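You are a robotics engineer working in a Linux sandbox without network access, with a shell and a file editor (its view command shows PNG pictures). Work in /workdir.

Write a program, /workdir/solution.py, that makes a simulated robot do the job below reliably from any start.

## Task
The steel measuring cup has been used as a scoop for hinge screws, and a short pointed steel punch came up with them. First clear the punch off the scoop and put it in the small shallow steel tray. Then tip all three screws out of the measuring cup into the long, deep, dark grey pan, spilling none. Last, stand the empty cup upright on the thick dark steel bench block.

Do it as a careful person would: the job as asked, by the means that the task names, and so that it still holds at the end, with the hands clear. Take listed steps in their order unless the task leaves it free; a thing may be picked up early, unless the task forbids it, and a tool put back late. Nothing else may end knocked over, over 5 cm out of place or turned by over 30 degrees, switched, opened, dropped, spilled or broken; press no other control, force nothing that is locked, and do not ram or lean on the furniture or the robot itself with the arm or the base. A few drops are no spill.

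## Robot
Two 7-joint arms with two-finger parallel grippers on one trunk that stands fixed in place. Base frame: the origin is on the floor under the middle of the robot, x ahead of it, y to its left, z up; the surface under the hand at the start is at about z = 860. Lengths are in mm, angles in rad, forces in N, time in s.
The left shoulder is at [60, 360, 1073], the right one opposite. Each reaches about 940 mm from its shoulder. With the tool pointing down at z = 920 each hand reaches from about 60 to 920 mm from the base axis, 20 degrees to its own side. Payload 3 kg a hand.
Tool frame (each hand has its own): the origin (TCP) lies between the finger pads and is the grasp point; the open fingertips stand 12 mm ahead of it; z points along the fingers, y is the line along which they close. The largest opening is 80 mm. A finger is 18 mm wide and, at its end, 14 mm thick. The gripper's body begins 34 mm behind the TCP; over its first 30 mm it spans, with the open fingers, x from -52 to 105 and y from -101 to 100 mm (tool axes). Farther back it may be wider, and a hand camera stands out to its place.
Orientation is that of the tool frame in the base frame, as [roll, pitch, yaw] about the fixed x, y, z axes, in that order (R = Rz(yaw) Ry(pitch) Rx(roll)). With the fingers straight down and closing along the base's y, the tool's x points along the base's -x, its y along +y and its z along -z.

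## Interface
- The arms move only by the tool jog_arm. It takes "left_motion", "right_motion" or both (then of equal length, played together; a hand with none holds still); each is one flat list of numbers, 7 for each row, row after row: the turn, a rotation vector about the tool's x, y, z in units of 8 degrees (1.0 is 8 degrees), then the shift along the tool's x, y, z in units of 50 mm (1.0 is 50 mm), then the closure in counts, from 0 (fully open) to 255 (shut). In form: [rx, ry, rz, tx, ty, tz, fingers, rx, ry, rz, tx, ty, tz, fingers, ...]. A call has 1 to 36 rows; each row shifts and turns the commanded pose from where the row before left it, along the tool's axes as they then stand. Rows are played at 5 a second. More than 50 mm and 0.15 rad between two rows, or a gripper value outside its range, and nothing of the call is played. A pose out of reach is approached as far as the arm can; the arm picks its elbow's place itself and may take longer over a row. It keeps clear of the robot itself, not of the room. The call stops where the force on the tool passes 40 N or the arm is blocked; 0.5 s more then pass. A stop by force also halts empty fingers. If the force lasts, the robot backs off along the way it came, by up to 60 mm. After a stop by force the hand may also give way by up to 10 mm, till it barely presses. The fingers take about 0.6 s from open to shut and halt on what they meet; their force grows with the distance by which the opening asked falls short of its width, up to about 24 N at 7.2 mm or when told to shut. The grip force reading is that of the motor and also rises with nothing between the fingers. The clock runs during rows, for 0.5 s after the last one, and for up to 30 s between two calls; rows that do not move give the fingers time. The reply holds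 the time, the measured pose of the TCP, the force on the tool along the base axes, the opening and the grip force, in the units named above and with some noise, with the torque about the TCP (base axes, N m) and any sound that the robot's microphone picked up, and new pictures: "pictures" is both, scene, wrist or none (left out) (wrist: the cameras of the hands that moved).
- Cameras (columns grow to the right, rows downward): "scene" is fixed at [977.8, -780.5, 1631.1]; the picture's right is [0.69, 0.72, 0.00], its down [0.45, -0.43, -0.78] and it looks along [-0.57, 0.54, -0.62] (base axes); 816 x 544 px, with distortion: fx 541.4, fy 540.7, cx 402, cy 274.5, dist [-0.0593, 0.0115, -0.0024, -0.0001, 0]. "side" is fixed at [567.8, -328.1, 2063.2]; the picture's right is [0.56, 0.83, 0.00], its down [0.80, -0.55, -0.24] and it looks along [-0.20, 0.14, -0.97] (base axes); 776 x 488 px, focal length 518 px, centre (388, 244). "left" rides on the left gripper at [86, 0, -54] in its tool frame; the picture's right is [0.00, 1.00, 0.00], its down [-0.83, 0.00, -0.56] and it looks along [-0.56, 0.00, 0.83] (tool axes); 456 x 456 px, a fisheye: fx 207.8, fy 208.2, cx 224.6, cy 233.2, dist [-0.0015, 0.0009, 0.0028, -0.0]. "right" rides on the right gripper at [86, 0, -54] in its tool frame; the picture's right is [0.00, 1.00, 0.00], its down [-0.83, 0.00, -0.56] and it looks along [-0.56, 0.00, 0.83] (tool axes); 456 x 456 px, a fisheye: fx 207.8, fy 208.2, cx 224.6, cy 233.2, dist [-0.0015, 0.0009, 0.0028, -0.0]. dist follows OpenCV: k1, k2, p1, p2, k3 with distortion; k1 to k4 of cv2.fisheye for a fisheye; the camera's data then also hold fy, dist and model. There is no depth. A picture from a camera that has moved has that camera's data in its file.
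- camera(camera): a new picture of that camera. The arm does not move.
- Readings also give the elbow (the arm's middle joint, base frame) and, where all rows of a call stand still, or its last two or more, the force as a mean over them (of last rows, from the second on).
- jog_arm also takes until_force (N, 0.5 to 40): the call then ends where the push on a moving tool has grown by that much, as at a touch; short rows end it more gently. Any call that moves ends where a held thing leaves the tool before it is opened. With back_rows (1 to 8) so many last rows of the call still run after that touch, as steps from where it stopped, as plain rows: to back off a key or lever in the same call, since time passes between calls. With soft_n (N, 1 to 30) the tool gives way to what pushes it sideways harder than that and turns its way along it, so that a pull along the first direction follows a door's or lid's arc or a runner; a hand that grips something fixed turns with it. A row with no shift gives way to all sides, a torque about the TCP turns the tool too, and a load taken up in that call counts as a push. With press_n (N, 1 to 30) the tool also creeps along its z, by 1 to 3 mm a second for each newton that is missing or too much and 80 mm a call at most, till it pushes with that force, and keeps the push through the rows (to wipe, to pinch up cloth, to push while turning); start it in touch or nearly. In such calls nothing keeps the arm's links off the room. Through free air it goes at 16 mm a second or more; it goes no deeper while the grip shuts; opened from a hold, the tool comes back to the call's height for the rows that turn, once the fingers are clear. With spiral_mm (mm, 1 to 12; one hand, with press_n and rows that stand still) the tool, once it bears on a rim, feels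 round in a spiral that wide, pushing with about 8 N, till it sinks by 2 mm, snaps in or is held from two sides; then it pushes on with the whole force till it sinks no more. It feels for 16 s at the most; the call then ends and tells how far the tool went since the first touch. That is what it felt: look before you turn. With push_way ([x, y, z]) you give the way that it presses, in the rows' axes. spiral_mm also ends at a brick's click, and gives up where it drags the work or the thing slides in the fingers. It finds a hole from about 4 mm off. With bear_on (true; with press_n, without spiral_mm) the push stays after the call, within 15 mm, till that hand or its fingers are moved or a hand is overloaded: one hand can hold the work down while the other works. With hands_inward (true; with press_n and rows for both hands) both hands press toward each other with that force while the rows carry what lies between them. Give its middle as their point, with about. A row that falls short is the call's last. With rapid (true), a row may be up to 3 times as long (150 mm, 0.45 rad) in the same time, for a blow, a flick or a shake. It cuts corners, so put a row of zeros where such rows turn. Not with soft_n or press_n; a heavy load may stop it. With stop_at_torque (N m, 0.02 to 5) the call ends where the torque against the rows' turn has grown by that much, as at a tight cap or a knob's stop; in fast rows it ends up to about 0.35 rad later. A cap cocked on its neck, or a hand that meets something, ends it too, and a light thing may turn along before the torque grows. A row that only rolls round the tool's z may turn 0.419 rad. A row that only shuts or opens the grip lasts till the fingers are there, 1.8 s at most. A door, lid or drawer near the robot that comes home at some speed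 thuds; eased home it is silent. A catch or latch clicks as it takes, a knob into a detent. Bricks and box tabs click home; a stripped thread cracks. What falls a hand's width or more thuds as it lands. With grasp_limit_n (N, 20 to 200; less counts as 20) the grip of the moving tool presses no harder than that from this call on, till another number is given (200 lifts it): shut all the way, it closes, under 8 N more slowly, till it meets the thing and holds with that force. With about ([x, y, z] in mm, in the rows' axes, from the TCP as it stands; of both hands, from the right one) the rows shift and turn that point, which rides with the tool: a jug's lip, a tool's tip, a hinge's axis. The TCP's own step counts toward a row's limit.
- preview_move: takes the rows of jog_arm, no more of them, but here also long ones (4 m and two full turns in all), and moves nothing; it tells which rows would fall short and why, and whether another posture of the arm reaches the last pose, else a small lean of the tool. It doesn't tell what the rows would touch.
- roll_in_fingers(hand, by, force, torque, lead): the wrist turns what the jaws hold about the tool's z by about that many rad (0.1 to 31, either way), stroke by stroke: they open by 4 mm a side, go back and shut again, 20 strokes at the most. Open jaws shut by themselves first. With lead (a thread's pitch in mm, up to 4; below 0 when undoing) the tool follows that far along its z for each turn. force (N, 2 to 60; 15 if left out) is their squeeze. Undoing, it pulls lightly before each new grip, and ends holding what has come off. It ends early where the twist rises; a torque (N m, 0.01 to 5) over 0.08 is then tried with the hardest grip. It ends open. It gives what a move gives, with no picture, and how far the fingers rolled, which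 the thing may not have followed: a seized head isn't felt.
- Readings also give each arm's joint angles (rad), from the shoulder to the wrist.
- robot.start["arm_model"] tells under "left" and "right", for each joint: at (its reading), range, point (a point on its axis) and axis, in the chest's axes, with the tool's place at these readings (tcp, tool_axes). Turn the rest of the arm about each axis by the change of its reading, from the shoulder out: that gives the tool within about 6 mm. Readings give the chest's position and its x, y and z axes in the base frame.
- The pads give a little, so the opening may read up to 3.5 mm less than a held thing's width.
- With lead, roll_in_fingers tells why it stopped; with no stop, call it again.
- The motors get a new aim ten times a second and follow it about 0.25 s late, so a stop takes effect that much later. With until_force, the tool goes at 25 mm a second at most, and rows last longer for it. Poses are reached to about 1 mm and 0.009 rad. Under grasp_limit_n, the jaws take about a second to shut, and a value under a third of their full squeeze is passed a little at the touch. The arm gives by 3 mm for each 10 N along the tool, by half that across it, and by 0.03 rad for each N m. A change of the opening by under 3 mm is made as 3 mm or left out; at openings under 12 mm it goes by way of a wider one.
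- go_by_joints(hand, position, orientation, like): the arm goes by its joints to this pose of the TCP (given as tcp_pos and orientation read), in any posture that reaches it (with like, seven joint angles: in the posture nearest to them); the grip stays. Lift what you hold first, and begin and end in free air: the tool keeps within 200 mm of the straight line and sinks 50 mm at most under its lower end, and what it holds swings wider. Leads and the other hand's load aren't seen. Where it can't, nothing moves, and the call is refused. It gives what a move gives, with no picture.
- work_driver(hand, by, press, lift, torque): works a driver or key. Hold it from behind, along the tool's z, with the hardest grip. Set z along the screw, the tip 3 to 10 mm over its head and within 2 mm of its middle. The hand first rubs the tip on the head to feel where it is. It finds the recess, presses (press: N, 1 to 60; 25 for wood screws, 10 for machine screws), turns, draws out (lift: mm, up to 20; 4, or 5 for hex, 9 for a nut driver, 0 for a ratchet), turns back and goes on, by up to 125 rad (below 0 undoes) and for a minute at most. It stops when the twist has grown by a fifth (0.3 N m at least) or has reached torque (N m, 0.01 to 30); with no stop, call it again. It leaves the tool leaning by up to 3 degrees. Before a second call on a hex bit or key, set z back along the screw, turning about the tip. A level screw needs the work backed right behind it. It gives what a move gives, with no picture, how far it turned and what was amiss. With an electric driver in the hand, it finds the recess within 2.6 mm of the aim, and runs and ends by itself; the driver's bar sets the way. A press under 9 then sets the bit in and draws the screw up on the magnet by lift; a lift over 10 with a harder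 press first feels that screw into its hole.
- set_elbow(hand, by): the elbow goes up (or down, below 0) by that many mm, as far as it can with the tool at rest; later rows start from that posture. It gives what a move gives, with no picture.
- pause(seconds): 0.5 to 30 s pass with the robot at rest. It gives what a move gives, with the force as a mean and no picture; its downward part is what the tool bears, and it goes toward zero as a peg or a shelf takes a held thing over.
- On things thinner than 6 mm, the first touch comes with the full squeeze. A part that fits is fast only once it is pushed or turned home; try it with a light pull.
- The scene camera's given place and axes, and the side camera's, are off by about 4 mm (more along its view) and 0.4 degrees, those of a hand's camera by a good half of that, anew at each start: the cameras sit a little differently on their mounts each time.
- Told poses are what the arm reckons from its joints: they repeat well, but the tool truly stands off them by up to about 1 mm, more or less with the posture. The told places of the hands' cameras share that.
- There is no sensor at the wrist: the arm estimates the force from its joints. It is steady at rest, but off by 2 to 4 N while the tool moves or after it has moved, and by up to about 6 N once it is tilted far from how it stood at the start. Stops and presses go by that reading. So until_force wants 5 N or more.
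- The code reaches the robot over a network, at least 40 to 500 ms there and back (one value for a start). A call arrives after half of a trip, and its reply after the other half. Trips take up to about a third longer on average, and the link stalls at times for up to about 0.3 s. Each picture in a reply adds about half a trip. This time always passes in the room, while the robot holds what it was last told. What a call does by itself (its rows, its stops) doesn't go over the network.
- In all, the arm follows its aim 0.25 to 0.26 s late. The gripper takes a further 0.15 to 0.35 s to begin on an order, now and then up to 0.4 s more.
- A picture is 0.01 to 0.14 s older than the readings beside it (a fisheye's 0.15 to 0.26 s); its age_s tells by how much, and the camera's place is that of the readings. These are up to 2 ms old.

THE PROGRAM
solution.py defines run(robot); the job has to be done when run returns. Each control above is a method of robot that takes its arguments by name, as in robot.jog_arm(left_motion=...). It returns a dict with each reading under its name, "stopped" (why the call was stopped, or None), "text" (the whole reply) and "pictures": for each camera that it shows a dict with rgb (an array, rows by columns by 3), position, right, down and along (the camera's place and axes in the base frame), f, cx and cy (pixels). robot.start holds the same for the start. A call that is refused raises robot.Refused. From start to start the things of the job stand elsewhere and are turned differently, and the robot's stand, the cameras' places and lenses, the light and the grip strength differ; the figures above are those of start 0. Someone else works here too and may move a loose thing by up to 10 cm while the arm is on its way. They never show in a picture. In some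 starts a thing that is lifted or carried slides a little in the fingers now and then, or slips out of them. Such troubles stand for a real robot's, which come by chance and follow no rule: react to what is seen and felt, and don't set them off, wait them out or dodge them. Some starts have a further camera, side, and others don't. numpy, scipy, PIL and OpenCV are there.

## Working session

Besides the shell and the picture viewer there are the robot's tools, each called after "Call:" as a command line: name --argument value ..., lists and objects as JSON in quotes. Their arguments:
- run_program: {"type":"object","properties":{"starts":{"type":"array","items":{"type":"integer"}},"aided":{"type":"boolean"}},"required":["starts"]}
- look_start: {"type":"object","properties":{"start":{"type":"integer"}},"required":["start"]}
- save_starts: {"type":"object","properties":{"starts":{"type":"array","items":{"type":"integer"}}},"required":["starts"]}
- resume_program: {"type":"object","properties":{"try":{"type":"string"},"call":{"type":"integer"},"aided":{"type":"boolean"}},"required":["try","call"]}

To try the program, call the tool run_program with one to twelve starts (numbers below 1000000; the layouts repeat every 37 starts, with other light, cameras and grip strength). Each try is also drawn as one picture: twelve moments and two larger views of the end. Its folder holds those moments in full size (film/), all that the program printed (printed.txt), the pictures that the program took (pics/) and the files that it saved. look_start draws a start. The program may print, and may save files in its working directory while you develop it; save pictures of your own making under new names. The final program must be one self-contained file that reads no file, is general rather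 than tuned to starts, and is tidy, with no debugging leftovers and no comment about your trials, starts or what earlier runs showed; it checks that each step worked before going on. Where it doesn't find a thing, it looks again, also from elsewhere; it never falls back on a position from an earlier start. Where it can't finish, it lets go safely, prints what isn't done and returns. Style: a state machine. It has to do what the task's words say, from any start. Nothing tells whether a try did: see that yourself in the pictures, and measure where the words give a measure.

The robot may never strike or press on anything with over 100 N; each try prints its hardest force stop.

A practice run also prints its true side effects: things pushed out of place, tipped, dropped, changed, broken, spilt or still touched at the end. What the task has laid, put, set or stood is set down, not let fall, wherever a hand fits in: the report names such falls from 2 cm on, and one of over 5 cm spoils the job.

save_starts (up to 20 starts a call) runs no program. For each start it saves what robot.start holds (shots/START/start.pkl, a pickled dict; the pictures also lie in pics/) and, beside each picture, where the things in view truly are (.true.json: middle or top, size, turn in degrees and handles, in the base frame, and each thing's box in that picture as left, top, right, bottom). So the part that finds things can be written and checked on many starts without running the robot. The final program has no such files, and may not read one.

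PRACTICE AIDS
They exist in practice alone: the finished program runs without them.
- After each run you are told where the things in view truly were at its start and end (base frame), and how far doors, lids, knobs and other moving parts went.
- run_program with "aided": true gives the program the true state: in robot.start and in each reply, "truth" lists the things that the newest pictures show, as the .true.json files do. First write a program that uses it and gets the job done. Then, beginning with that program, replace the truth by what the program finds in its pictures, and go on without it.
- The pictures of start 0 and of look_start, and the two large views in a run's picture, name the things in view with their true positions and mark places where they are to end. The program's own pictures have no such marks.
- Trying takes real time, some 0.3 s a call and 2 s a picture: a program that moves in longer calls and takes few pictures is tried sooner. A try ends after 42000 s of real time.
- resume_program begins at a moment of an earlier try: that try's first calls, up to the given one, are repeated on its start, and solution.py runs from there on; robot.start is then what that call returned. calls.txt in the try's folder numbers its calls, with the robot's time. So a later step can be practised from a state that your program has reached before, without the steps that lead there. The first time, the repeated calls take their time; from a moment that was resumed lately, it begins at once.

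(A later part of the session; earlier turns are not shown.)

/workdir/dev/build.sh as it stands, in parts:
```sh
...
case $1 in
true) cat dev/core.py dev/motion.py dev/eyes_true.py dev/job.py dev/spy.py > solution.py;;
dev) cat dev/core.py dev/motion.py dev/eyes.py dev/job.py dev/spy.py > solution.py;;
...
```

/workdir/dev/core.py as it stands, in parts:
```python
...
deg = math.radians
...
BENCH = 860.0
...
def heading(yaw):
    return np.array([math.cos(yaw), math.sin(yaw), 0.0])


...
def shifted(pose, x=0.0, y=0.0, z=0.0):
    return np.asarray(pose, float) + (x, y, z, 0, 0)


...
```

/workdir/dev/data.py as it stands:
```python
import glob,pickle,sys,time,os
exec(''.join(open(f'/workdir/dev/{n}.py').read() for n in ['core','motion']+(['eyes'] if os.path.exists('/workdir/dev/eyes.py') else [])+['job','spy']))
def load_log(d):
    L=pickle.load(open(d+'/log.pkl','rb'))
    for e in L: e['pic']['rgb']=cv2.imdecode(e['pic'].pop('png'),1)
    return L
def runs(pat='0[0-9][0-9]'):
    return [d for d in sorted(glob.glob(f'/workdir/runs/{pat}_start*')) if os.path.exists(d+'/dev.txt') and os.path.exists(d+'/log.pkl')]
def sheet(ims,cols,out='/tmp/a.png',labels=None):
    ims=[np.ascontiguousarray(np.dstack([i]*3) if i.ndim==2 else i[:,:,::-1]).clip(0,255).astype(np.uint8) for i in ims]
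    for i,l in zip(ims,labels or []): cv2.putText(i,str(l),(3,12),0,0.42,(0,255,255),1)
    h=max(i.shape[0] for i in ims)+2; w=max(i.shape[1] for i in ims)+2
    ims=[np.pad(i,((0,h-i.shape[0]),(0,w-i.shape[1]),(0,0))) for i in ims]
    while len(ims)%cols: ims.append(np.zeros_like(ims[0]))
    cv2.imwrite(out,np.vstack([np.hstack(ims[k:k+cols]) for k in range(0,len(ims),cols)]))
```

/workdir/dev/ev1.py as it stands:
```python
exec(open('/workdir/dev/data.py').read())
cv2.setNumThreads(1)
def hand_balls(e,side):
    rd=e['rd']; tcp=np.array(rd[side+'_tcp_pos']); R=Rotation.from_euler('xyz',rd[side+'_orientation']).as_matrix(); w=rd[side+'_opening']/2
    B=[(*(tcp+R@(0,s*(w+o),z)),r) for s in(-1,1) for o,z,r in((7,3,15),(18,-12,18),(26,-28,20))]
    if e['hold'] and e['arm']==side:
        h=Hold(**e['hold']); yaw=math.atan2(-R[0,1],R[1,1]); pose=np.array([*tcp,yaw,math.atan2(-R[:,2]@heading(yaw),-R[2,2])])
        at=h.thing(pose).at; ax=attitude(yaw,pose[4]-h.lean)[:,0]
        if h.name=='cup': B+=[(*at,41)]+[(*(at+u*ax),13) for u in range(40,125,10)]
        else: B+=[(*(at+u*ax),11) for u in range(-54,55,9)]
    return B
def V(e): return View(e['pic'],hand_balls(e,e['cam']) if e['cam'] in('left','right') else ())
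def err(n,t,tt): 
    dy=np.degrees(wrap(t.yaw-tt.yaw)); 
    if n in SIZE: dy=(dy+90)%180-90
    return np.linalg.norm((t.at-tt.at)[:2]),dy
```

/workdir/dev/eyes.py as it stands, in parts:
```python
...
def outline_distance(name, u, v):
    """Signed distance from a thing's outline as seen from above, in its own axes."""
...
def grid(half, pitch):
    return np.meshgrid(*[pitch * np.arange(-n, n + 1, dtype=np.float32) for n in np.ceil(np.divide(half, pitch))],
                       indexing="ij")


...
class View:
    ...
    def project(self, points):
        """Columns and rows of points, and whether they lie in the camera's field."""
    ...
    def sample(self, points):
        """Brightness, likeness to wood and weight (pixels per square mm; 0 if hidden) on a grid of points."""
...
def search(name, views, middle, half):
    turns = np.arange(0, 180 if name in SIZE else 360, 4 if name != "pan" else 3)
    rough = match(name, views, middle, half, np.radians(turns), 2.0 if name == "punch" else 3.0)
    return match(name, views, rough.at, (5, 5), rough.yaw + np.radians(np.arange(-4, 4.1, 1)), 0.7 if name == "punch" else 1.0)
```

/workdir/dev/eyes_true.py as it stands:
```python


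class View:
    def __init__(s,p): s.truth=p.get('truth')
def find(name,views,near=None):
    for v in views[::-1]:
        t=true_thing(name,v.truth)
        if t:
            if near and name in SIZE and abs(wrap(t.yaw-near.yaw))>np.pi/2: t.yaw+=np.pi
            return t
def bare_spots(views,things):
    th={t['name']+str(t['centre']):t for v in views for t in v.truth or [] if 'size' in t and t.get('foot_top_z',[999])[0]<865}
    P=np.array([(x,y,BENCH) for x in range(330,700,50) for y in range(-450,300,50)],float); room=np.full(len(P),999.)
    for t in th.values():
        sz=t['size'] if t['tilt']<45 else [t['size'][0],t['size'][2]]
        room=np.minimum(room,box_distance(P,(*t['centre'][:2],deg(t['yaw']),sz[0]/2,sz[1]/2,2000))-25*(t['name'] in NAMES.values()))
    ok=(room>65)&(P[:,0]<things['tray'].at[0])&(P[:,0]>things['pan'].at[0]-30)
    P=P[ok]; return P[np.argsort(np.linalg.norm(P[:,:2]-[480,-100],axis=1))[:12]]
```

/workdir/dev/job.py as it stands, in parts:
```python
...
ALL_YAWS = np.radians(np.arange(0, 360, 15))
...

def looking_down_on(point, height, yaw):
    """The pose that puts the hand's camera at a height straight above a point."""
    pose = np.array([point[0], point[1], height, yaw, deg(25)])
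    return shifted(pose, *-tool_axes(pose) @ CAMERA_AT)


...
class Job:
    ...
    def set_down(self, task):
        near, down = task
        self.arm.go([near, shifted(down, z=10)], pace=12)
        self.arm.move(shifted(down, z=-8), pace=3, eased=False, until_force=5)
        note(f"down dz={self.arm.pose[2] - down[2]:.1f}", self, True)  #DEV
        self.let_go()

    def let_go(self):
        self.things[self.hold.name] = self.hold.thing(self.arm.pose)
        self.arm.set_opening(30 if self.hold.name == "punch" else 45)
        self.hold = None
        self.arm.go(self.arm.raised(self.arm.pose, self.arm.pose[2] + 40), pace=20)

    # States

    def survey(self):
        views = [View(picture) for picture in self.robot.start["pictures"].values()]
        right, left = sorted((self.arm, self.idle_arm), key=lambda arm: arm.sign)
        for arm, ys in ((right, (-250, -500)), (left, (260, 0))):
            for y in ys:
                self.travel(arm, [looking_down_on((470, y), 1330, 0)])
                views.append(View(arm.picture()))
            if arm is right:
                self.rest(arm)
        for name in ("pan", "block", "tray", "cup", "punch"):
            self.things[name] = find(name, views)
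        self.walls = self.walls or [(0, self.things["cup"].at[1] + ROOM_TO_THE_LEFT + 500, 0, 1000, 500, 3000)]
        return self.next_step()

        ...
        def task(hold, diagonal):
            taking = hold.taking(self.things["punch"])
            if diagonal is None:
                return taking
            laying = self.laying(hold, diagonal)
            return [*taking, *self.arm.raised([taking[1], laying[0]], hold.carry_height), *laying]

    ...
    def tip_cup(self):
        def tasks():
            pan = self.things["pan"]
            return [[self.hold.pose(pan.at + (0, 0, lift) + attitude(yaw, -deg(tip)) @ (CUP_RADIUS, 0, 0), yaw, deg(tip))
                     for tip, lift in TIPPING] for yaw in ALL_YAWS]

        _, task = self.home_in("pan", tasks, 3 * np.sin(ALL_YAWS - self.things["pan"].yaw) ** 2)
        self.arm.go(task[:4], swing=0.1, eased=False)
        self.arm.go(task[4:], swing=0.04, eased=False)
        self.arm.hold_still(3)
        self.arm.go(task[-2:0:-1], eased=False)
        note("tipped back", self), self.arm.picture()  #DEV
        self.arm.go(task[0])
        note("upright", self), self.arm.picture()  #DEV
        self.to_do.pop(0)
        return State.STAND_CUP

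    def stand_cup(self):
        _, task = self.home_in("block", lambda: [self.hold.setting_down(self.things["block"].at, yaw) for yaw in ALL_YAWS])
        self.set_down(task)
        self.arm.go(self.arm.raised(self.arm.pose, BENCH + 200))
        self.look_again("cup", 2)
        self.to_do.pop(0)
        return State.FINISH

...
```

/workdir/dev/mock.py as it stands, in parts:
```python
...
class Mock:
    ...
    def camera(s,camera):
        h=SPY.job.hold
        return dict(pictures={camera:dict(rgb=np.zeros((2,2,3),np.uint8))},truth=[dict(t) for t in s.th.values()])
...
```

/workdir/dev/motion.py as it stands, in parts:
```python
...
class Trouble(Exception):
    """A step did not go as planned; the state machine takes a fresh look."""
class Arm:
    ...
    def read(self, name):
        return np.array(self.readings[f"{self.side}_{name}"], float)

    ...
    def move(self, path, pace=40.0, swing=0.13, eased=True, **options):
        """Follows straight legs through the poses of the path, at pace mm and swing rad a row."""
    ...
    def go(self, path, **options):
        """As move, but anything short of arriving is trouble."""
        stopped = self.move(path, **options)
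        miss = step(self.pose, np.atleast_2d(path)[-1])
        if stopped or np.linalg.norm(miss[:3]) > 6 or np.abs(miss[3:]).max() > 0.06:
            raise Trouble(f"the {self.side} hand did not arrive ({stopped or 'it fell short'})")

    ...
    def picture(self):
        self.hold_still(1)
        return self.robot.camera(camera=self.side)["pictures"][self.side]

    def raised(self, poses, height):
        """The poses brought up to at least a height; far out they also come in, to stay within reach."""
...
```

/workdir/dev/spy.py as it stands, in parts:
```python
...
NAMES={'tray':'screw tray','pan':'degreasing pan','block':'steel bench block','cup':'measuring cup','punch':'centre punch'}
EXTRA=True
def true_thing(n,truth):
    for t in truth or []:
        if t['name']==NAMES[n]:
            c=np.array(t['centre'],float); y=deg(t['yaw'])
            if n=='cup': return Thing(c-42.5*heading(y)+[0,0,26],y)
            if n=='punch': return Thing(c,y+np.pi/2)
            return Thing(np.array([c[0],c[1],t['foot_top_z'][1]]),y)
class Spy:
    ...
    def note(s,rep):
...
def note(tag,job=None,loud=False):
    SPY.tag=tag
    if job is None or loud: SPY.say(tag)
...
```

```bash
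cd /workdir && cat > /tmp/e.py <<'E'
exec(open('/workdir/dev/ev1.py').read())
from multiprocessing import Pool
def job(d):
    L=load_log(d); R=[]
    for e in L:
        if not e['tag'].startswith('look') or e['cam']!=e['arm']: continue
        n=e['tag'].split()[1]; tt=true_thing(n,e['truth'])
        if tt is None: R.append((e['tag'],d[-7:],0,99,0,0)); continue
        t0=time.time()
        t=search(n,[V(e)],tt.at+(3.3,-2.1,0),(25,25) if n=='punch' else (130,130))
        R.append((e['tag'],d[-7:],t.score,*err(n,t,tt),time.time()-t0))
    return R
R=sum(Pool(2).map(job,runs('00[89]')),[])
for tag in sorted({r[0] for r in R}):
    rs=[r for r in R if r[0]==tag]; s=np.array([r[2:] for r in rs])
    print(tag,len(rs),'score',np.percentile(s[:,0],[0,25,50,100]).round(2).tolist(),'err',np.percentile(s[:,1],[50,75,100]),'yaw',abs(s[:,2]).max().round(1),'t',s[:,3].mean().round(2))
    for r in rs:
        if r[3]>5 or abs(r[4])>3: print('     ',r[1],np.round(r[2:5],2).tolist())
E
python /tmp/e.py
```

```text
look block 0 18 score [0.38, 0.44, 0.47, 0.56] err [ 3.6 35.3 62.9] yaw 72.0 t 0.35
      start15 [0.43, 6.07, 2.0]
      start24 [0.46, 51.16, 41.0]
      _start2 [0.42, 62.92, 26.0]
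      start41 [0.43, 52.95, -38.0]
      start48 [0.48, 6.24, 0.0]
      start49 [0.38, 47.1, 72.0]
      start50 [0.45, 44.97, -14.0]
      start51 [0.53, 5.3, 0.0]
look block 1 18 score [0.42, 0.44, 0.48, 0.58] err [ 4.1  6.8 75. ] yaw 41.0 t 0.35
      start15 [0.42, 6.94, 3.0]
      start24 [0.44, 74.96, 41.0]
      start41 [0.42, 56.12, -38.0]
      start46 [0.43, 69.05, 1.0]
      start48 [0.47, 6.24, 0.0]
      start49 [0.43, 6.33, -2.0]
      start50 [0.45, 44.96, -14.0]
      start51 [0.55, 5.41, 1.0]
look cup 0 30 score [0.81, 0.89, 0.91, 0.95] err [2.8 3.4 6.3] yaw 2.0 t 0.7
      start48 [0.9, 5.59, 1.0]
      start48 [0.89, 5.11, 0.0]
      start51 [0.87, 6.3, 1.0]
      start51 [0.89, 6.3, 1.0]
look cup 1 25 score [0.58, 0.81, 0.83, 0.88] err [2.3 3.4 6.3] yaw 42.0 t 0.7
      _start2 [0.58, 1.7, -42.0]
      start51 [0.82, 6.3, 1.0]
      start51 [0.84, 6.3, 1.0]
look cup 2 18 score [0.64, 0.67, 0.76, 0.84] err [3.1 4.3 6.4] yaw 2.0 t 0.69
      start42 [0.66, 6.4, 0.0]
      start47 [0.77, 5.19, 0.0]
      start48 [0.78, 5.3, 1.0]
      start51 [0.78, 6.36, 1.0]
look pan 0 18 score [0.4, 0.48, 0.5, 0.57] err [ 4.7  7.5 80. ] yaw 37.0 t 0.56
      start24 [0.57, 7.75, -2.0]
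      start25 [0.48, 6.64, -1.0]
      _start3 [0.46, 5.94, 0.0]
      _start6 [0.48, 6.7, 0.0]
      _start1 [0.49, 80.04, -37.0]
      start45 [0.47, 34.7, 5.0]
      start48 [0.4, 40.14, 15.0]
      start50 [0.5, 31.94, 5.0]
look pan 3 18 score [0.63, 0.69, 0.75, 0.9] err [ 3.3  4.5 12.3] yaw 1.0 t 0.57
      start15 [0.71, 7.91, -1.0]
      _start1 [0.64, 12.3, 0.0]
      start48 [0.67, 8.63, 0.0]
      start51 [0.64, 5.63, 0.0]
look punch 0 36 score [0.57, 0.64, 0.72, 0.79] err [3.4 5.  8.5] yaw 1.0 t 0.36
      start22 [0.72, 5.4, 0.0]
      start25 [0.79, 6.73, 0.0]
      _start6 [0.7, 6.7, 0.0]
      _start6 [0.6, 6.13, 0.0]
      start41 [0.74, 6.03, 1.0]
      start42 [0.78, 8.48, 0.0]
      start42 [0.72, 5.47, 0.0]
      start49 [0.75, 5.35, 0.0]
      start50 [0.73, 8.1, 1.0]
look punch 1 18 score [0.36, 0.48, 0.58, 0.77] err [ 6.1 16.8 25.5] yaw 178.0 t 0.36
      start22 [0.77, 6.15, 0.0]
      start24 [0.47, 25.47, -175.0]
      start25 [0.54, 15.42, 176.0]
      _start1 [0.46, 17.39, -1.0]
      _start2 [0.48, 17.32, 0.0]
      start41 [0.48, 18.78, 1.0]
      start45 [0.5, 21.27, -1.0]
      start48 [0.36, 12.53, 1.0]
      start49 [0.58, 6.04, 0.0]
      start51 [0.39, 13.45, 178.0]
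look tray 0 18 score [0.63, 0.7, 0.75, 0.78] err [2.3 4.1 5.8] yaw 1.0 t 0.29
      start41 [0.75, 5.81, 0.0]
      start42 [0.77, 5.77, 0.0]
look tray 1 18 score [0.4, 0.6, 0.65, 0.71] err [  3.4   4.7 152.6] yaw 8.0 t 0.3
      start15 [0.43, 125.96, 8.0]
      _start6 [0.4, 152.57, 3.0]
      start41 [0.67, 5.81, 0.0]
look tray 2 18 score [0.68, 0.83, 0.89, 0.97] err [2.5 4.  5.8] yaw 1.0 t 0.29
      start41 [0.9, 5.81, 0.0]
```

```bash
cd /workdir && cat >> dev/ev1.py <<'E'
def overlay(v,n,t,tt,half,pitch=0.5,layers=False):
    x,y=grid((half,half),pitch); P=tt.at+np.dstack([x,y,0*x])
    c,r,a=v.project(P); im=cv2.remap(v.camera['rgb'],c.astype(np.float32),r.astype(np.float32),1).astype(float)
    im=255*(im/max(np.percentile(im,98),1)).clip(0,1)**0.7
    w=v.sample(P)[2]; im[w<=0]*=(0.6,0.6,1)
    for th,col in((tt,(0,255,0)),(t,(255,0,0))):
        if th is None: continue
        X,Y=P[...,0]-th.at[0],P[...,1]-th.at[1]; cc,s=math.cos(th.yaw),math.sin(th.yaw)
        m=(abs(outline_distance(n,cc*X+s*Y,cc*Y-s*X))<pitch*0.55)&((np.indices(x.shape).sum(0)//3)%2==0); im[m]=col
    return im
E
cat > /tmp/e.py <<'E'
exec(open('/workdir/dev/ev1.py').read())
ims=[];lab=[]
for s in (24,25,45,48,51,42):
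    L=load_log(glob.glob(f'runs/00[89]_start{s}')[0])
    for e in L:
        if e['tag'].startswith('look punch') and e['cam']==e['arm']:
            tt=true_thing('punch',e['truth']); v=V(e); t=search('punch',[v],tt.at,(25,25))
            ims.append(overlay(v,'punch',t,tt,70,0.5)); lab.append(f"{s} {e['tag']} {t.score:.2f} {(t.at-tt.at)[:2].round()}")
sheet(ims,6,labels=lab)
E
python /tmp/e.py
```

```text
(no output)
```

View /tmp/a.png

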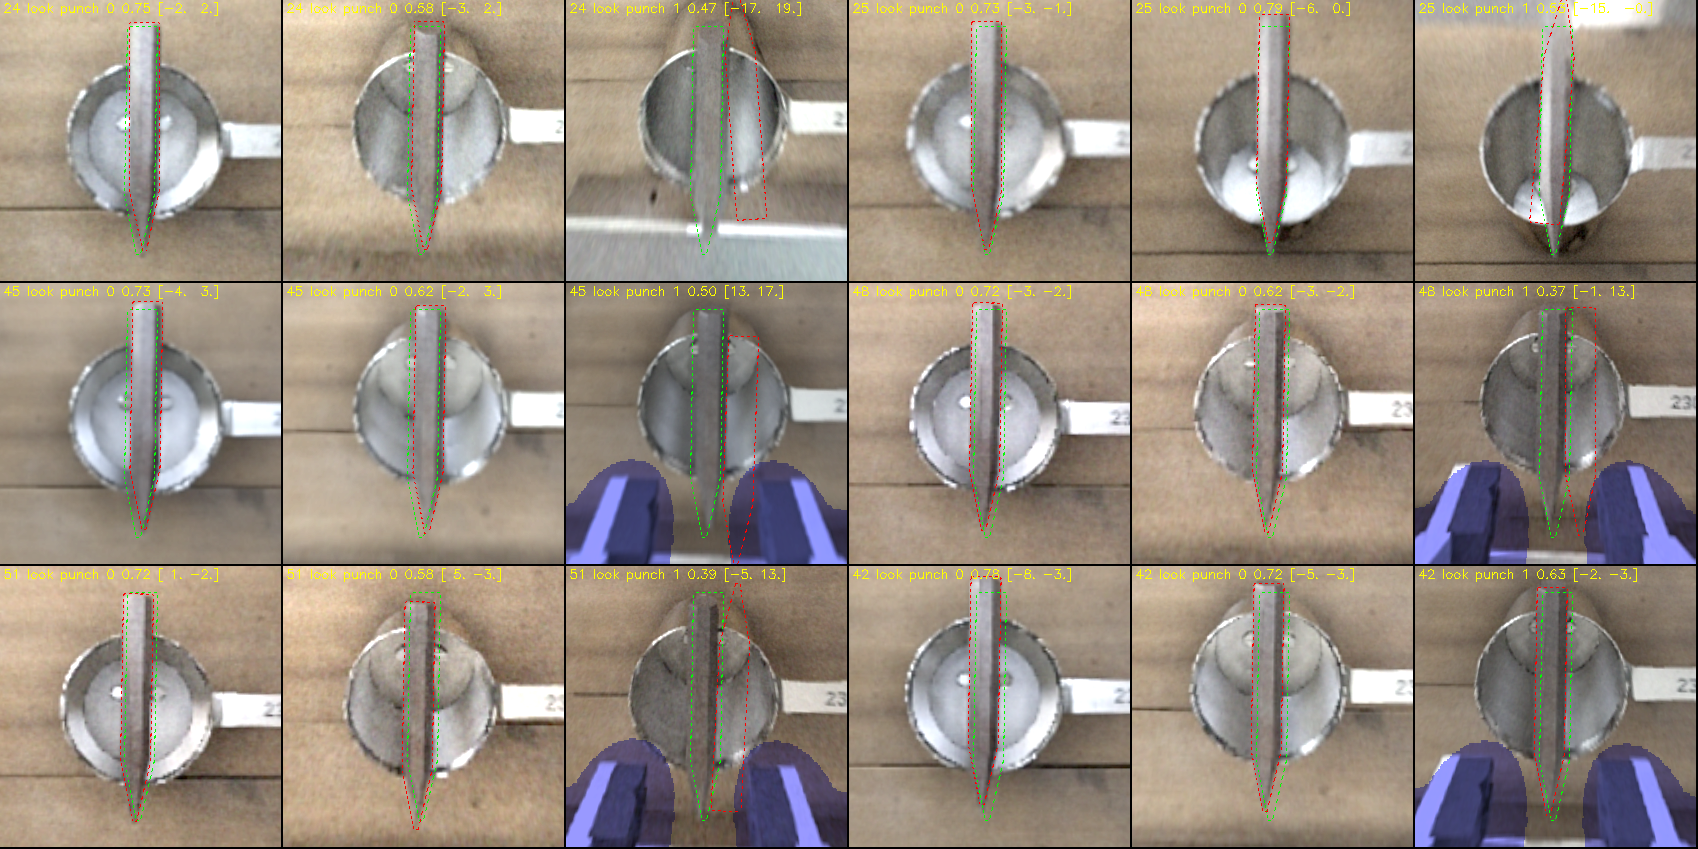

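```bash
cd /workdir && cp dev/job.py dev/job_v1.py && python - <<'E'
s=open('dev/job.py').read()
s=s.replace('''def looking_down_on(point, height, yaw):
    """The pose that puts the hand's camera at a height straight above a point."""
    pose = np.array([point[0], point[1], height, yaw, deg(25)])''','''def looking_down_on(point, height, yaw, pitch=deg(25)):
    """The pose that puts the hand's camera at a height straight above a point."""
    pose = np.array([point[0], point[1], height, yaw, pitch])''')
s=s.replace("looking_down_on((470, y), 1330, 0)","looking_down_on((470, y), 1330, 0, deg(8))")
s=s.replace('''        self.arm.go(task[:4], swing=0.1, eased=False)
''','''        self.arm.go(task[:2], swing=0.1, eased=False)
        self.offsets('pan')
        self.arm.go(task[1:4], swing=0.1, eased=False)
''')
s=s.replace('''for yaw in ALL_YAWS])
        self.set_down(task)
        self.arm.go(self.arm.raised(self.arm.pose, BENCH + 200))''','''for yaw in ALL_YAWS])
        self.offsets('block')
        self.set_down(task)
        self.arm.go(self.arm.raised(self.arm.pose, BENCH + 200))''')
s=s.replace('''    # States
''','''    def offsets(self,name):
        p=self.arm.pose; rng=np.random.default_rng(int(p[0]*10)); a0=rng.uniform(0,6.3)
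        for k,r in enumerate([0,25,35,50,70,100,25,35,50,70,100]):
            a=a0+k*2.4; o=r*heading(a)
            self.arm.move(shifted(p,*o),pace=30)
            note(f"off {name} {self.arm.pose[0]-p[0]:.1f} {self.arm.pose[1]-p[1]:.1f}",self); self.arm.picture()
        self.arm.go(p,pace=30)
        if not self.arm.gripping: raise Trouble('slip')

    # States
''')
open('/tmp/job_off.py','w').write(s)
E
cat dev/core.py dev/motion.py dev/eyes_true.py /tmp/job_off.py dev/spy.py | sed 's/^EXTRA=True/EXTRA=False/' > solution.py && python -m py_compile solution.py
```

```text
(no output)
```

Call:
run_program --starts '[5,7,16,17,18,19,20,21]' --aided true

```text
start 5: the program ran to its end; ended at 216 s after 162 calls; force stops 0; side effects: none; picture: runs/012_start5/film.png
truly, at the start (base frame, mm): centre punch middle [451.0, 299.0, 918.0], turned -91.0 degrees; screw tray middle [596.0, 27.0, 869.0], turned -14.0 degrees; measuring cup middle [450.0, 342.0, 886.0], turned 90.0 degrees; degreasing pan middle [364.0, 35.0, 895.0], turned -100.0 degrees; hinge screw middle [440.0, 312.0, 870.0], turned -90.0 degrees; steel bench block middle [451.0, -307.0, 885.0], turned -136.0 degrees; locker box door panel middle [685.0, 326.0, 870.0], turned -92.0 degrees; locker box door stop middle [833.0, 258.0, 985.0], turned to 40.0 degrees (shut -45.0, open 60.0); left fixing tab middle [922.0, 220.0, 1125.0], turned to 50.0 degrees (shut 0.0, open 60.0); sanding block middle [670.0, 600.0, 875.0], turned -5.0 degrees; screwdriver middle [657.0, -156.0, 872.0], turned -10.0 degrees; spare locker key middle [610.0, 115.0, 862.0], turned -20.0 degrees
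truly, at the end (base frame, mm): centre punch middle [598.0, 27.0, 869.0], turned -69.0 degrees; screw tray middle [596.0, 27.0, 869.0], turned -14.0 degrees; measuring cup middle [409.0, -296.0, 936.0], turned 166.0 degrees; degreasing pan middle [364.0, 35.0, 895.0], turned -100.0 degrees; hinge screw middle [416.0, 101.0, 868.0], turned -123.0 degrees; hinge screw middle [373.0, 125.0, 870.0], turned 167.0 degrees; steel bench block middle [451.0, -307.0, 885.0], turned -136.0 degrees; vice jaw middle [300.0, -800.0, 930.0], slid to 0.0 (shut 0.0, open 80.0); vice screw bar middle [225.0, -800.0, 906.0], turned to 0.0 degrees (shut 0.0, open 200.0)
truly, parts that move: locker box door stop turns from -45 (shut) to 60 (open) degrees: 40 at the start, 40 to 40 on the way, 40 at the end; left fixing tab turns from 0 (shut) to 60 (open) degrees: 50 at the start, 50 to 50 on the way, 50 at the end; bench grinder wheels turns from 0 (shut) to 180 (open) degrees: 0 at the start, 0 to 0 on the way, 0 at the end; vice jaw slides from 0 (shut) to 80 (open) mm: 0 at the start, 0 to 0 on the way, 0 at the end; vice screw bar turns from 0 (shut) to 200 (open) degrees: 0 at the start, 0 to 0 on the way, 0 at the end; locker box hinge turns from 0 (shut) to 95 (open) degrees: 0 at the start, 0 to 0 on the way, 0 at the end; right fixing tab turns from 0 (shut) to 60 (open) degrees: 50 at the start, 50 to 50 on the way, 50 at the end; middle bench drawer slides from 0 (shut) to 320 (open) mm: 0 at the start, 0 to 0 on the way, 0 at the end
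The job is done.

start 7: the program ran to its end; ended at 245 s after 178 calls; force stops 0; side effects: none; picture: runs/012_start7/film.png
truly, at the start (base frame, mm): centre punch middle [452.0, 249.0, 918.0], turned -91.0 degrees; screw tray middle [702.0, -104.0, 869.0], turned -14.0 degrees; measuring cup middle [450.0, 292.0, 886.0], turned 90.0 degrees; degreasing pan middle [429.0, -27.0, 895.0], turned 26.0 degrees; hinge screw middle [440.0, 262.0, 870.0], turned -90.0 degrees; hinge screw middle [440.0, 238.0, 870.0], turned -90.0 degrees; steel bench block middle [354.0, -365.0, 885.0], turned -104.0 degrees; left fixing tab middle [922.0, 170.0, 1125.0], turned to 50.0 degrees (shut 0.0, open 60.0); locker box door stop middle [833.0, 208.0, 985.0], turned to 40.0 degrees (shut -45.0, open 60.0); locker box door panel middle [685.0, 276.0, 870.0], turned -92.0 degrees; spare locker key middle [610.0, 65.0, 862.0], turned -20.0 degrees; right fixing tab middle [922.0, -60.0, 1125.0], turned to 50.0 degrees (shut 0.0, open 60.0); locker box hinge middle [834.0, -55.0, 985.0], turned to 0.0 degrees (shut 0.0, open 95.0); steel locker box middle [940.0, 52.0, 987.0], turned -90.0 degrees
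truly, at the end (base frame, mm): centre punch middle [705.0, -103.0, 869.0], turned -69.0 degrees; screw tray middle [702.0, -104.0, 869.0], turned -14.0 degrees; measuring cup middle [324.0, -334.0, 936.0], turned 136.0 degrees; degreasing pan middle [429.0, -27.0, 895.0], turned 26.0 degrees; hinge screw middle [499.0, -16.0, 868.0], turned 11.0 degrees; hinge screw middle [493.0, 246.0, 864.0], turned 48.0 degrees; steel bench block middle [354.0, -365.0, 885.0], turned -104.0 degrees; vice jaw middle [299.0, -850.0, 930.0], slid to 0.0 (shut 0.0, open 80.0); vice screw bar middle [225.0, -850.0, 906.0], turned to 0.0 degrees (shut 0.0, open 200.0)
truly, parts that move: left fixing tab turns from 0 (shut) to 60 (open) degrees: 50 at the start, 50 to 50 on the way, 50 at the end; locker box door stop turns from -45 (shut) to 60 (open) degrees: 40 at the start, 40 to 40 on the way, 40 at the end; right fixing tab turns from 0 (shut) to 60 (open) degrees: 50 at the start, 50 to 50 on the way, 50 at the end; locker box hinge turns from 0 (shut) to 95 (open) degrees: 0 at the start, 0 to 0 on the way, 0 at the end; vice jaw slides from 0 (shut) to 80 (open) mm: 0 at the start, 0 to 0 on the way, 0 at the end; vice screw bar turns from 0 (shut) to 200 (open) degrees: 0 at the start, 0 to 0 on the way, 0 at the end; locker box door lock barrel turns from 0 (shut) to 360 (open) degrees: -0 at the start, -0 to -0 on the way, -0 at the end; middle bench drawer slides from 0 (shut) to 320 (open) mm: 0 at the start, 0 to 0 on the way, 0 at the end
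TAKE_CUP: the left hand did not arrive (stopped in row 6 (left hand): the held thing left the tool; the commanded pose is now the measured one)
The job is done.

start 16: the program ran to its end; ended at 241 s after 199 calls; force stops 0; side effects: none; picture: runs/012_start16/film.png
truly, at the start (base frame, mm): centre punch middle [452.0, 199.0, 918.0], turned -91.0 degrees; screw tray middle [672.0, -89.0, 869.0], turned -8.0 degrees; measuring cup middle [450.0, 242.0, 886.0], turned 90.0 degrees; degreasing pan middle [370.0, 1.0, 895.0], turned -107.0 degrees; steel bench block middle [441.0, -578.0, 885.0], turned 157.0 degrees; left fixing tab middle [922.0, 120.0, 1125.0], turned to 50.0 degrees (shut 0.0, open 60.0); locker box door stop middle [833.0, 158.0, 985.0], turned to 40.0 degrees (shut -45.0, open 60.0); screwdriver middle [657.0, -256.0, 872.0], turned -10.0 degrees; spare locker key middle [610.0, 15.0, 862.0], turned -20.0 degrees; locker box door panel middle [685.0, 226.0, 870.0], turned -92.0 degrees; steel offcut middle [575.0, -447.0, 866.0], turned -85.0 degrees; right fixing tab middle [922.0, -110.0, 1125.0], turned to 50.0 degrees (shut 0.0, open 60.0)
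truly, at the end (base frame, mm): centre punch middle [674.0, -88.0, 869.0], turned -63.0 degrees; screw tray middle [672.0, -89.0, 869.0], turned -8.0 degrees; measuring cup middle [477.0, -556.0, 936.0], turned 29.0 degrees; degreasing pan middle [370.0, 1.0, 895.0], turned -107.0 degrees; steel bench block middle [441.0, -578.0, 885.0], turned 157.0 degrees; vice jaw middle [299.0, -900.0, 930.0], slid to 0.0 (shut 0.0, open 80.0); vice screw bar middle [225.0, -900.0, 906.0], turned to 0.0 degrees (shut 0.0, open 200.0)
truly, parts that move: left fixing tab turns from 0 (shut) to 60 (open) degrees: 50 at the start, 50 to 50 on the way, 50 at the end; locker box door stop turns from -45 (shut) to 60 (open) degrees: 40 at the start, 40 to 40 on the way, 40 at the end; right fixing tab turns from 0 (shut) to 60 (open) degrees: 50 at the start, 50 to 50 on the way, 50 at the end; locker box hinge turns from 0 (shut) to 95 (open) degrees: 0 at the start, 0 to 0 on the way, 0 at the end; vice jaw slides from 0 (shut) to 80 (open) mm: 0 at the start, 0 to 0 on the way, 0 at the end; vice screw bar turns from 0 (shut) to 200 (open) degrees: 0 at the start, 0 to 0 on the way, 0 at the end; left bench drawer slides from 0 (shut) to 320 (open) mm: 0 at the start, 0 to 0 on the way, 0 at the end; middle bench drawer slides from 0 (shut) to 320 (open) mm: 0 at the start, 0 to 0 on the way, 0 at the end
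STAND_CUP: the left arm has no way there
SET_ASIDE: the left hand did not arrive (it fell short)
STAND_CUP: the left arm has no way there
The job is done.

start 17: the program ran to its end; ended at 184 s after 163 calls; force stops 0; side effects: none; picture: runs/012_start17/film.png
truly, at the start (base frame, mm): centre punch middle [401.0, 249.0, 918.0], turned -91.0 degrees; screw tray middle [639.0, -77.0, 869.0], turned -28.0 degrees; measuring cup middle [400.0, 292.0, 886.0], turned 90.0 degrees; degreasing pan middle [359.0, 35.0, 895.0], turned -174.0 degrees; hinge screw middle [390.0, 262.0, 870.0], turned -90.0 degrees; hinge screw middle [390.0, 238.0, 870.0], turned -90.0 degrees; steel bench block middle [305.0, -487.0, 885.0], turned 80.0 degrees; locker box door stop middle [783.0, 208.0, 985.0], turned to 40.0 degrees (shut -45.0, open 60.0); left fixing tab middle [872.0, 170.0, 1125.0], turned to 50.0 degrees (shut 0.0, open 60.0); right fixing tab middle [872.0, -60.0, 1125.0], turned to 50.0 degrees (shut 0.0, open 60.0); locker box door panel middle [635.0, 276.0, 870.0], turned -92.0 degrees; locker box hinge middle [784.0, -55.0, 985.0], turned to 0.0 degrees (shut 0.0, open 95.0); spare locker key middle [560.0, 65.0, 862.0], turned -20.0 degrees; screwdriver middle [607.0, -206.0, 872.0], turned -10.0 degrees; ball-peen hammer middle [674.0, -296.0, 873.0], turned -2.0 degrees; steel locker box middle [890.0, 52.0, 987.0], turned -90.0 degrees
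truly, at the end (base frame, mm): centre punch middle [641.0, -77.0, 869.0], turned -83.0 degrees; screw tray middle [639.0, -77.0, 869.0], turned -28.0 degrees; measuring cup middle [294.0, -446.0, 936.0], turned 106.0 degrees; degreasing pan middle [359.0, 35.0, 895.0], turned -174.0 degrees; hinge screw middle [443.0, 78.0, 870.0], turned -117.0 degrees; hinge screw middle [460.0, 18.0, 867.0], turned -138.0 degrees; steel bench block middle [305.0, -487.0, 885.0], turned 80.0 degrees; vice jaw middle [250.0, -850.0, 930.0], slid to 0.0 (shut 0.0, open 80.0); vice screw bar middle [175.0, -850.0, 906.0], turned to 0.0 degrees (shut 0.0, open 200.0)
truly, parts that move: locker box door stop turns from -45 (shut) to 60 (open) degrees: 40 at the start, 40 to 40 on the way, 40 at the end; left fixing tab turns from 0 (shut) to 60 (open) degrees: 50 at the start, 50 to 50 on the way, 50 at the end; right fixing tab turns from 0 (shut) to 60 (open) degrees: 50 at the start, 50 to 50 on the way, 50 at the end; locker box hinge turns from 0 (shut) to 95 (open) degrees: 0 at the start, 0 to 0 on the way, 0 at the end; bent end of the strip turns from 0 (shut) to 60 (open) degrees: 35 at the start, 35 to 35 on the way, 35 at the end; vice jaw slides from 0 (shut) to 80 (open) mm: 0 at the start, 0 to 0 on the way, 0 at the end; vice screw bar turns from 0 (shut) to 200 (open) degrees: 0 at the start, 0 to 0 on the way, 0 at the end; locker box door lock barrel turns from 0 (shut) to 360 (open) degrees: -0 at the start, -0 to -0 on the way, -0 at the end
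The job is done.

start 18: the program ran to its end; ended at 174 s after 162 calls; force stops 0; side effects: none; picture: runs/012_start18/film.png
truly, at the start (base frame, mm): centre punch middle [401.0, 299.0, 918.0], turned -91.0 degrees; screw tray middle [612.0, 28.0, 869.0], turned -165.0 degrees; measuring cup middle [400.0, 342.0, 886.0], turned 90.0 degrees; degreasing pan middle [337.0, 5.0, 895.0], turned 109.0 degrees; hinge screw middle [390.0, 288.0, 870.0], turned -90.0 degrees; steel bench block middle [458.0, -492.0, 885.0], turned 66.0 degrees; right fixing tab middle [872.0, -10.0, 1125.0], turned to 50.0 degrees (shut 0.0, open 60.0); left fixing tab middle [872.0, 220.0, 1125.0], turned to 50.0 degrees (shut 0.0, open 60.0); locker box hinge middle [784.0, -5.0, 985.0], turned to 0.0 degrees (shut 0.0, open 95.0); locker box door stop middle [783.0, 258.0, 985.0], turned to 40.0 degrees (shut -45.0, open 60.0); ball-peen hammer middle [674.0, -246.0, 873.0], turned -2.0 degrees; screwdriver middle [607.0, -156.0, 872.0], turned -10.0 degrees; steel offcut middle [760.0, -370.0, 866.0], turned -60.0 degrees; steel offcut middle [525.0, -347.0, 866.0], turned -85.0 degrees; locker box door panel middle [635.0, 326.0, 870.0], turned -92.0 degrees; kinked steel strip middle [740.0, -428.0, 862.0], turned -90.0 degrees
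truly, at the end (base frame, mm): centre punch middle [611.0, 28.0, 869.0], turned 70.0 degrees; screw tray middle [612.0, 28.0, 869.0], turned -165.0 degrees; measuring cup middle [427.0, -462.0, 936.0], turned 136.0 degrees; degreasing pan middle [337.0, 5.0, 895.0], turned 109.0 degrees; steel bench block middle [458.0, -492.0, 885.0], turned 66.0 degrees; vice jaw middle [250.0, -800.0, 930.0], slid to 0.0 (shut 0.0, open 80.0); vice screw bar middle [175.0, -800.0, 906.0], turned to 0.0 degrees (shut 0.0, open 200.0)
truly, parts that move: right fixing tab turns from 0 (shut) to 60 (open) degrees: 50 at the start, 50 to 50 on the way, 50 at the end; left fixing tab turns from 0 (shut) to 60 (open) degrees: 50 at the start, 50 to 50 on the way, 50 at the end; locker box hinge turns from 0 (shut) to 95 (open) degrees: 0 at the start, 0 to 0 on the way, 0 at the end; locker box door stop turns from -45 (shut) to 60 (open) degrees: 40 at the start, 40 to 40 on the way, 40 at the end; bench grinder wheels turns from 0 (shut) to 180 (open) degrees: 0 at the start, 0 to 0 on the way, 0 at the end; bent end of the strip turns from 0 (shut) to 60 (open) degrees: 35 at the start, 35 to 35 on the way, 35 at the end; vice jaw slides from 0 (shut) to 80 (open) mm: 0 at the start, 0 to 0 on the way, 0 at the end; vice screw bar turns from 0 (shut) to 200 (open) degrees: 0 at the start, 0 to 0 on the way, 0 at the end
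The job is done.

start 19: the program ran to its end; ended at 183 s after 163 calls; force stops 0; side effects: none; picture: runs/012_start19/film.png
truly, at the start (base frame, mm): centre punch middle [401.0, 299.0, 918.0], turned -91.0 degrees; screw tray middle [674.0, 28.0, 869.0], turned 71.0 degrees; measuring cup middle [400.0, 342.0, 886.0], turned 90.0 degrees; degreasing pan middle [329.0, -25.0, 895.0], turned -80.0 degrees; hinge screw middle [390.0, 312.0, 870.0], turned -90.0 degrees; hinge screw middle [412.0, 300.0, 870.0], turned -90.0 degrees; steel bench block middle [320.0, -278.0, 885.0], turned 161.0 degrees; right fixing tab middle [872.0, -10.0, 1125.0], turned to 50.0 degrees (shut 0.0, open 60.0); locker box hinge middle [784.0, -5.0, 985.0], turned to 0.0 degrees (shut 0.0, open 95.0); screwdriver middle [607.0, -156.0, 872.0], turned -10.0 degrees; ball-peen hammer middle [674.0, -246.0, 873.0], turned -2.0 degrees; steel offcut middle [525.0, -347.0, 866.0], turned -85.0 degrees; steel locker box middle [890.0, 102.0, 987.0], turned -90.0 degrees; locker box door panel middle [635.0, 326.0, 870.0], turned -92.0 degrees; left fixing tab middle [872.0, 220.0, 1125.0], turned to 50.0 degrees (shut 0.0, open 60.0)
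truly, at the end (base frame, mm): centre punch middle [673.0, 26.0, 869.0], turned 126.0 degrees; screw tray middle [674.0, 28.0, 869.0], turned 71.0 degrees; measuring cup middle [350.0, -248.0, 936.0], turned 46.0 degrees; degreasing pan middle [329.0, -25.0, 895.0], turned -80.0 degrees; hinge screw middle [289.0, 69.0, 870.0], turned -15.0 degrees; steel bench block middle [320.0, -278.0, 885.0], turned 161.0 degrees; vice jaw middle [250.0, -800.0, 930.0], slid to 0.0 (shut 0.0, open 80.0); vice screw bar middle [175.0, -800.0, 906.0], turned to 0.0 degrees (shut 0.0, open 200.0)
truly, parts that move: right fixing tab turns from 0 (shut) to 60 (open) degrees: 50 at the start, 50 to 50 on the way, 50 at the end; locker box hinge turns from 0 (shut) to 95 (open) degrees: 0 at the start, 0 to 0 on the way, 0 at the end; left fixing tab turns from 0 (shut) to 60 (open) degrees: 50 at the start, 50 to 50 on the way, 50 at the end; bench grinder wheels turns from 0 (shut) to 180 (open) degrees: 0 at the start, 0 to 0 on the way, 0 at the end; bent end of the strip turns from 0 (shut) to 60 (open) degrees: 35 at the start, 35 to 35 on the way, 35 at the end; vice jaw slides from 0 (shut) to 80 (open) mm: 0 at the start, 0 to 0 on the way, 0 at the end; vice screw bar turns from 0 (shut) to 200 (open) degrees: 0 at the start, 0 to 0 on the way, 0 at the end; locker box door stop turns from -45 (shut) to 60 (open) degrees: 40 at the start, 40 to 40 on the way, 40 at the end
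The job is done.

start 20: the program ran to its end; ended at 176 s after 162 calls; force stops 0; side effects: none; picture: runs/012_start20/film.png
truly, at the start (base frame, mm): centre punch middle [401.0, 249.0, 918.0], turned -91.0 degrees; screw tray middle [684.0, -78.0, 869.0], turned 108.0 degrees; measuring cup middle [400.0, 292.0, 886.0], turned 90.0 degrees; degreasing pan middle [395.0, -14.0, 895.0], turned 73.0 degrees; hinge screw middle [390.0, 262.0, 870.0], turned -90.0 degrees; steel bench block middle [306.0, -421.0, 885.0], turned -171.0 degrees; left fixing tab middle [872.0, 170.0, 1125.0], turned to 50.0 degrees (shut 0.0, open 60.0); locker box door stop middle [783.0, 208.0, 985.0], turned to 40.0 degrees (shut -45.0, open 60.0); right fixing tab middle [872.0, -60.0, 1125.0], turned to 50.0 degrees (shut 0.0, open 60.0); locker box door panel middle [635.0, 276.0, 870.0], turned -92.0 degrees; locker box hinge middle [784.0, -55.0, 985.0], turned to 0.0 degrees (shut 0.0, open 95.0); screwdriver middle [607.0, -206.0, 872.0], turned -10.0 degrees
truly, at the end (base frame, mm): centre punch middle [687.0, -80.0, 869.0], turned -127.0 degrees; screw tray middle [684.0, -78.0, 869.0], turned 108.0 degrees; measuring cup middle [317.0, -380.0, 936.0], turned 76.0 degrees; degreasing pan middle [395.0, -14.0, 895.0], turned 73.0 degrees; steel bench block middle [306.0, -421.0, 885.0], turned -171.0 degrees; vice jaw middle [250.0, -850.0, 930.0], slid to 0.0 (shut 0.0, open 80.0); vice screw bar middle [175.0, -850.0, 906.0], turned to 0.0 degrees (shut 0.0, open 200.0)
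truly, parts that move: left fixing tab turns from 0 (shut) to 60 (open) degrees: 50 at the start, 50 to 50 on the way, 50 at the end; locker box door stop turns from -45 (shut) to 60 (open) degrees: 40 at the start, 40 to 40 on the way, 40 at the end; right fixing tab turns from 0 (shut) to 60 (open) degrees: 50 at the start, 50 to 50 on the way, 50 at the end; locker box hinge turns from 0 (shut) to 95 (open) degrees: 0 at the start, 0 to 0 on the way, 0 at the end; bent end of the strip turns from 0 (shut) to 60 (open) degrees: 35 at the start, 35 to 35 on the way, 35 at the end; bench grinder wheels turns from 0 (shut) to 180 (open) degrees: 0 at the start, 0 to 0 on the way, 0 at the end; vice jaw slides from 0 (shut) to 80 (open) mm: 0 at the start, 0 to 0 on the way, 0 at the end; vice screw bar turns from 0 (shut) to 200 (open) degrees: 0 at the start, 0 to 0 on the way, 0 at the end
The job is done.

start 21: the program ran to its end; ended at 170 s after 163 calls; force stops 0; side effects: none; picture: runs/012_start21/film.png
truly, at the start (base frame, mm): centre punch middle [401.0, 299.0, 918.0], turned -91.0 degrees; screw tray middle [670.0, -50.0, 869.0], turned 14.0 degrees; measuring cup middle [400.0, 342.0, 886.0], turned 90.0 degrees; degreasing pan middle [358.0, 103.0, 895.0], turned 115.0 degrees; steel bench block middle [353.0, -378.0, 885.0], turned -152.0 degrees; screwdriver middle [607.0, -156.0, 872.0], turned -10.0 degrees; steel offcut middle [525.0, -347.0, 866.0], turned -85.0 degrees; locker box hinge middle [784.0, -5.0, 985.0], turned to 0.0 degrees (shut 0.0, open 95.0); locker box door panel middle [635.0, 326.0, 870.0], turned -92.0 degrees; right fixing tab middle [872.0, -10.0, 1125.0], turned to 50.0 degrees (shut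 0.0, open 60.0); locker box door stop middle [783.0, 258.0, 985.0], turned to 40.0 degrees (shut -45.0, open 60.0)
truly, at the end (base frame, mm): centre punch middle [669.0, -50.0, 869.0], turned 69.0 degrees; screw tray middle [670.0, -50.0, 869.0], turned 14.0 degrees; measuring cup middle [323.0, -348.0, 936.0], turned 136.0 degrees; degreasing pan middle [358.0, 103.0, 895.0], turned 114.0 degrees; hinge screw middle [347.0, 120.0, 868.0], turned 39.0 degrees; hinge screw middle [305.0, 135.0, 868.0], turned -163.0 degrees; steel bench block middle [353.0, -378.0, 885.0], turned -152.0 degrees; vice jaw middle [250.0, -800.0, 930.0], slid to 0.0 (shut 0.0, open 80.0); vice screw bar middle [175.0, -800.0, 906.0], turned to 0.0 degrees (shut 0.0, open 200.0)
truly, parts that move: locker box hinge turns from 0 (shut) to 95 (open) degrees: 0 at the start, 0 to 0 on the way, 0 at the end; right fixing tab turns from 0 (shut) to 60 (open) degrees: 50 at the start, 50 to 50 on the way, 50 at the end; locker box door stop turns from -45 (shut) to 60 (open) degrees: 40 at the start, 40 to 40 on the way, 40 at the end; bench grinder wheels turns from 0 (shut) to 180 (open) degrees: 0 at the start, 0 to 0 on the way, 0 at the end; bent end of the strip turns from 0 (shut) to 60 (open) degrees: 35 at the start, 35 to 35 on the way, 35 at the end; vice jaw slides from 0 (shut) to 80 (open) mm: 0 at the start, 0 to 0 on the way, 0 at the end; vice screw bar turns from 0 (shut) to 200 (open) degrees: 0 at the start, 0 to 0 on the way, 0 at the end; left fixing tab turns from 0 (shut) to 60 (open) degrees: 50 at the start, 50 to 50 on the way, 50 at the end
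The job is done.
```

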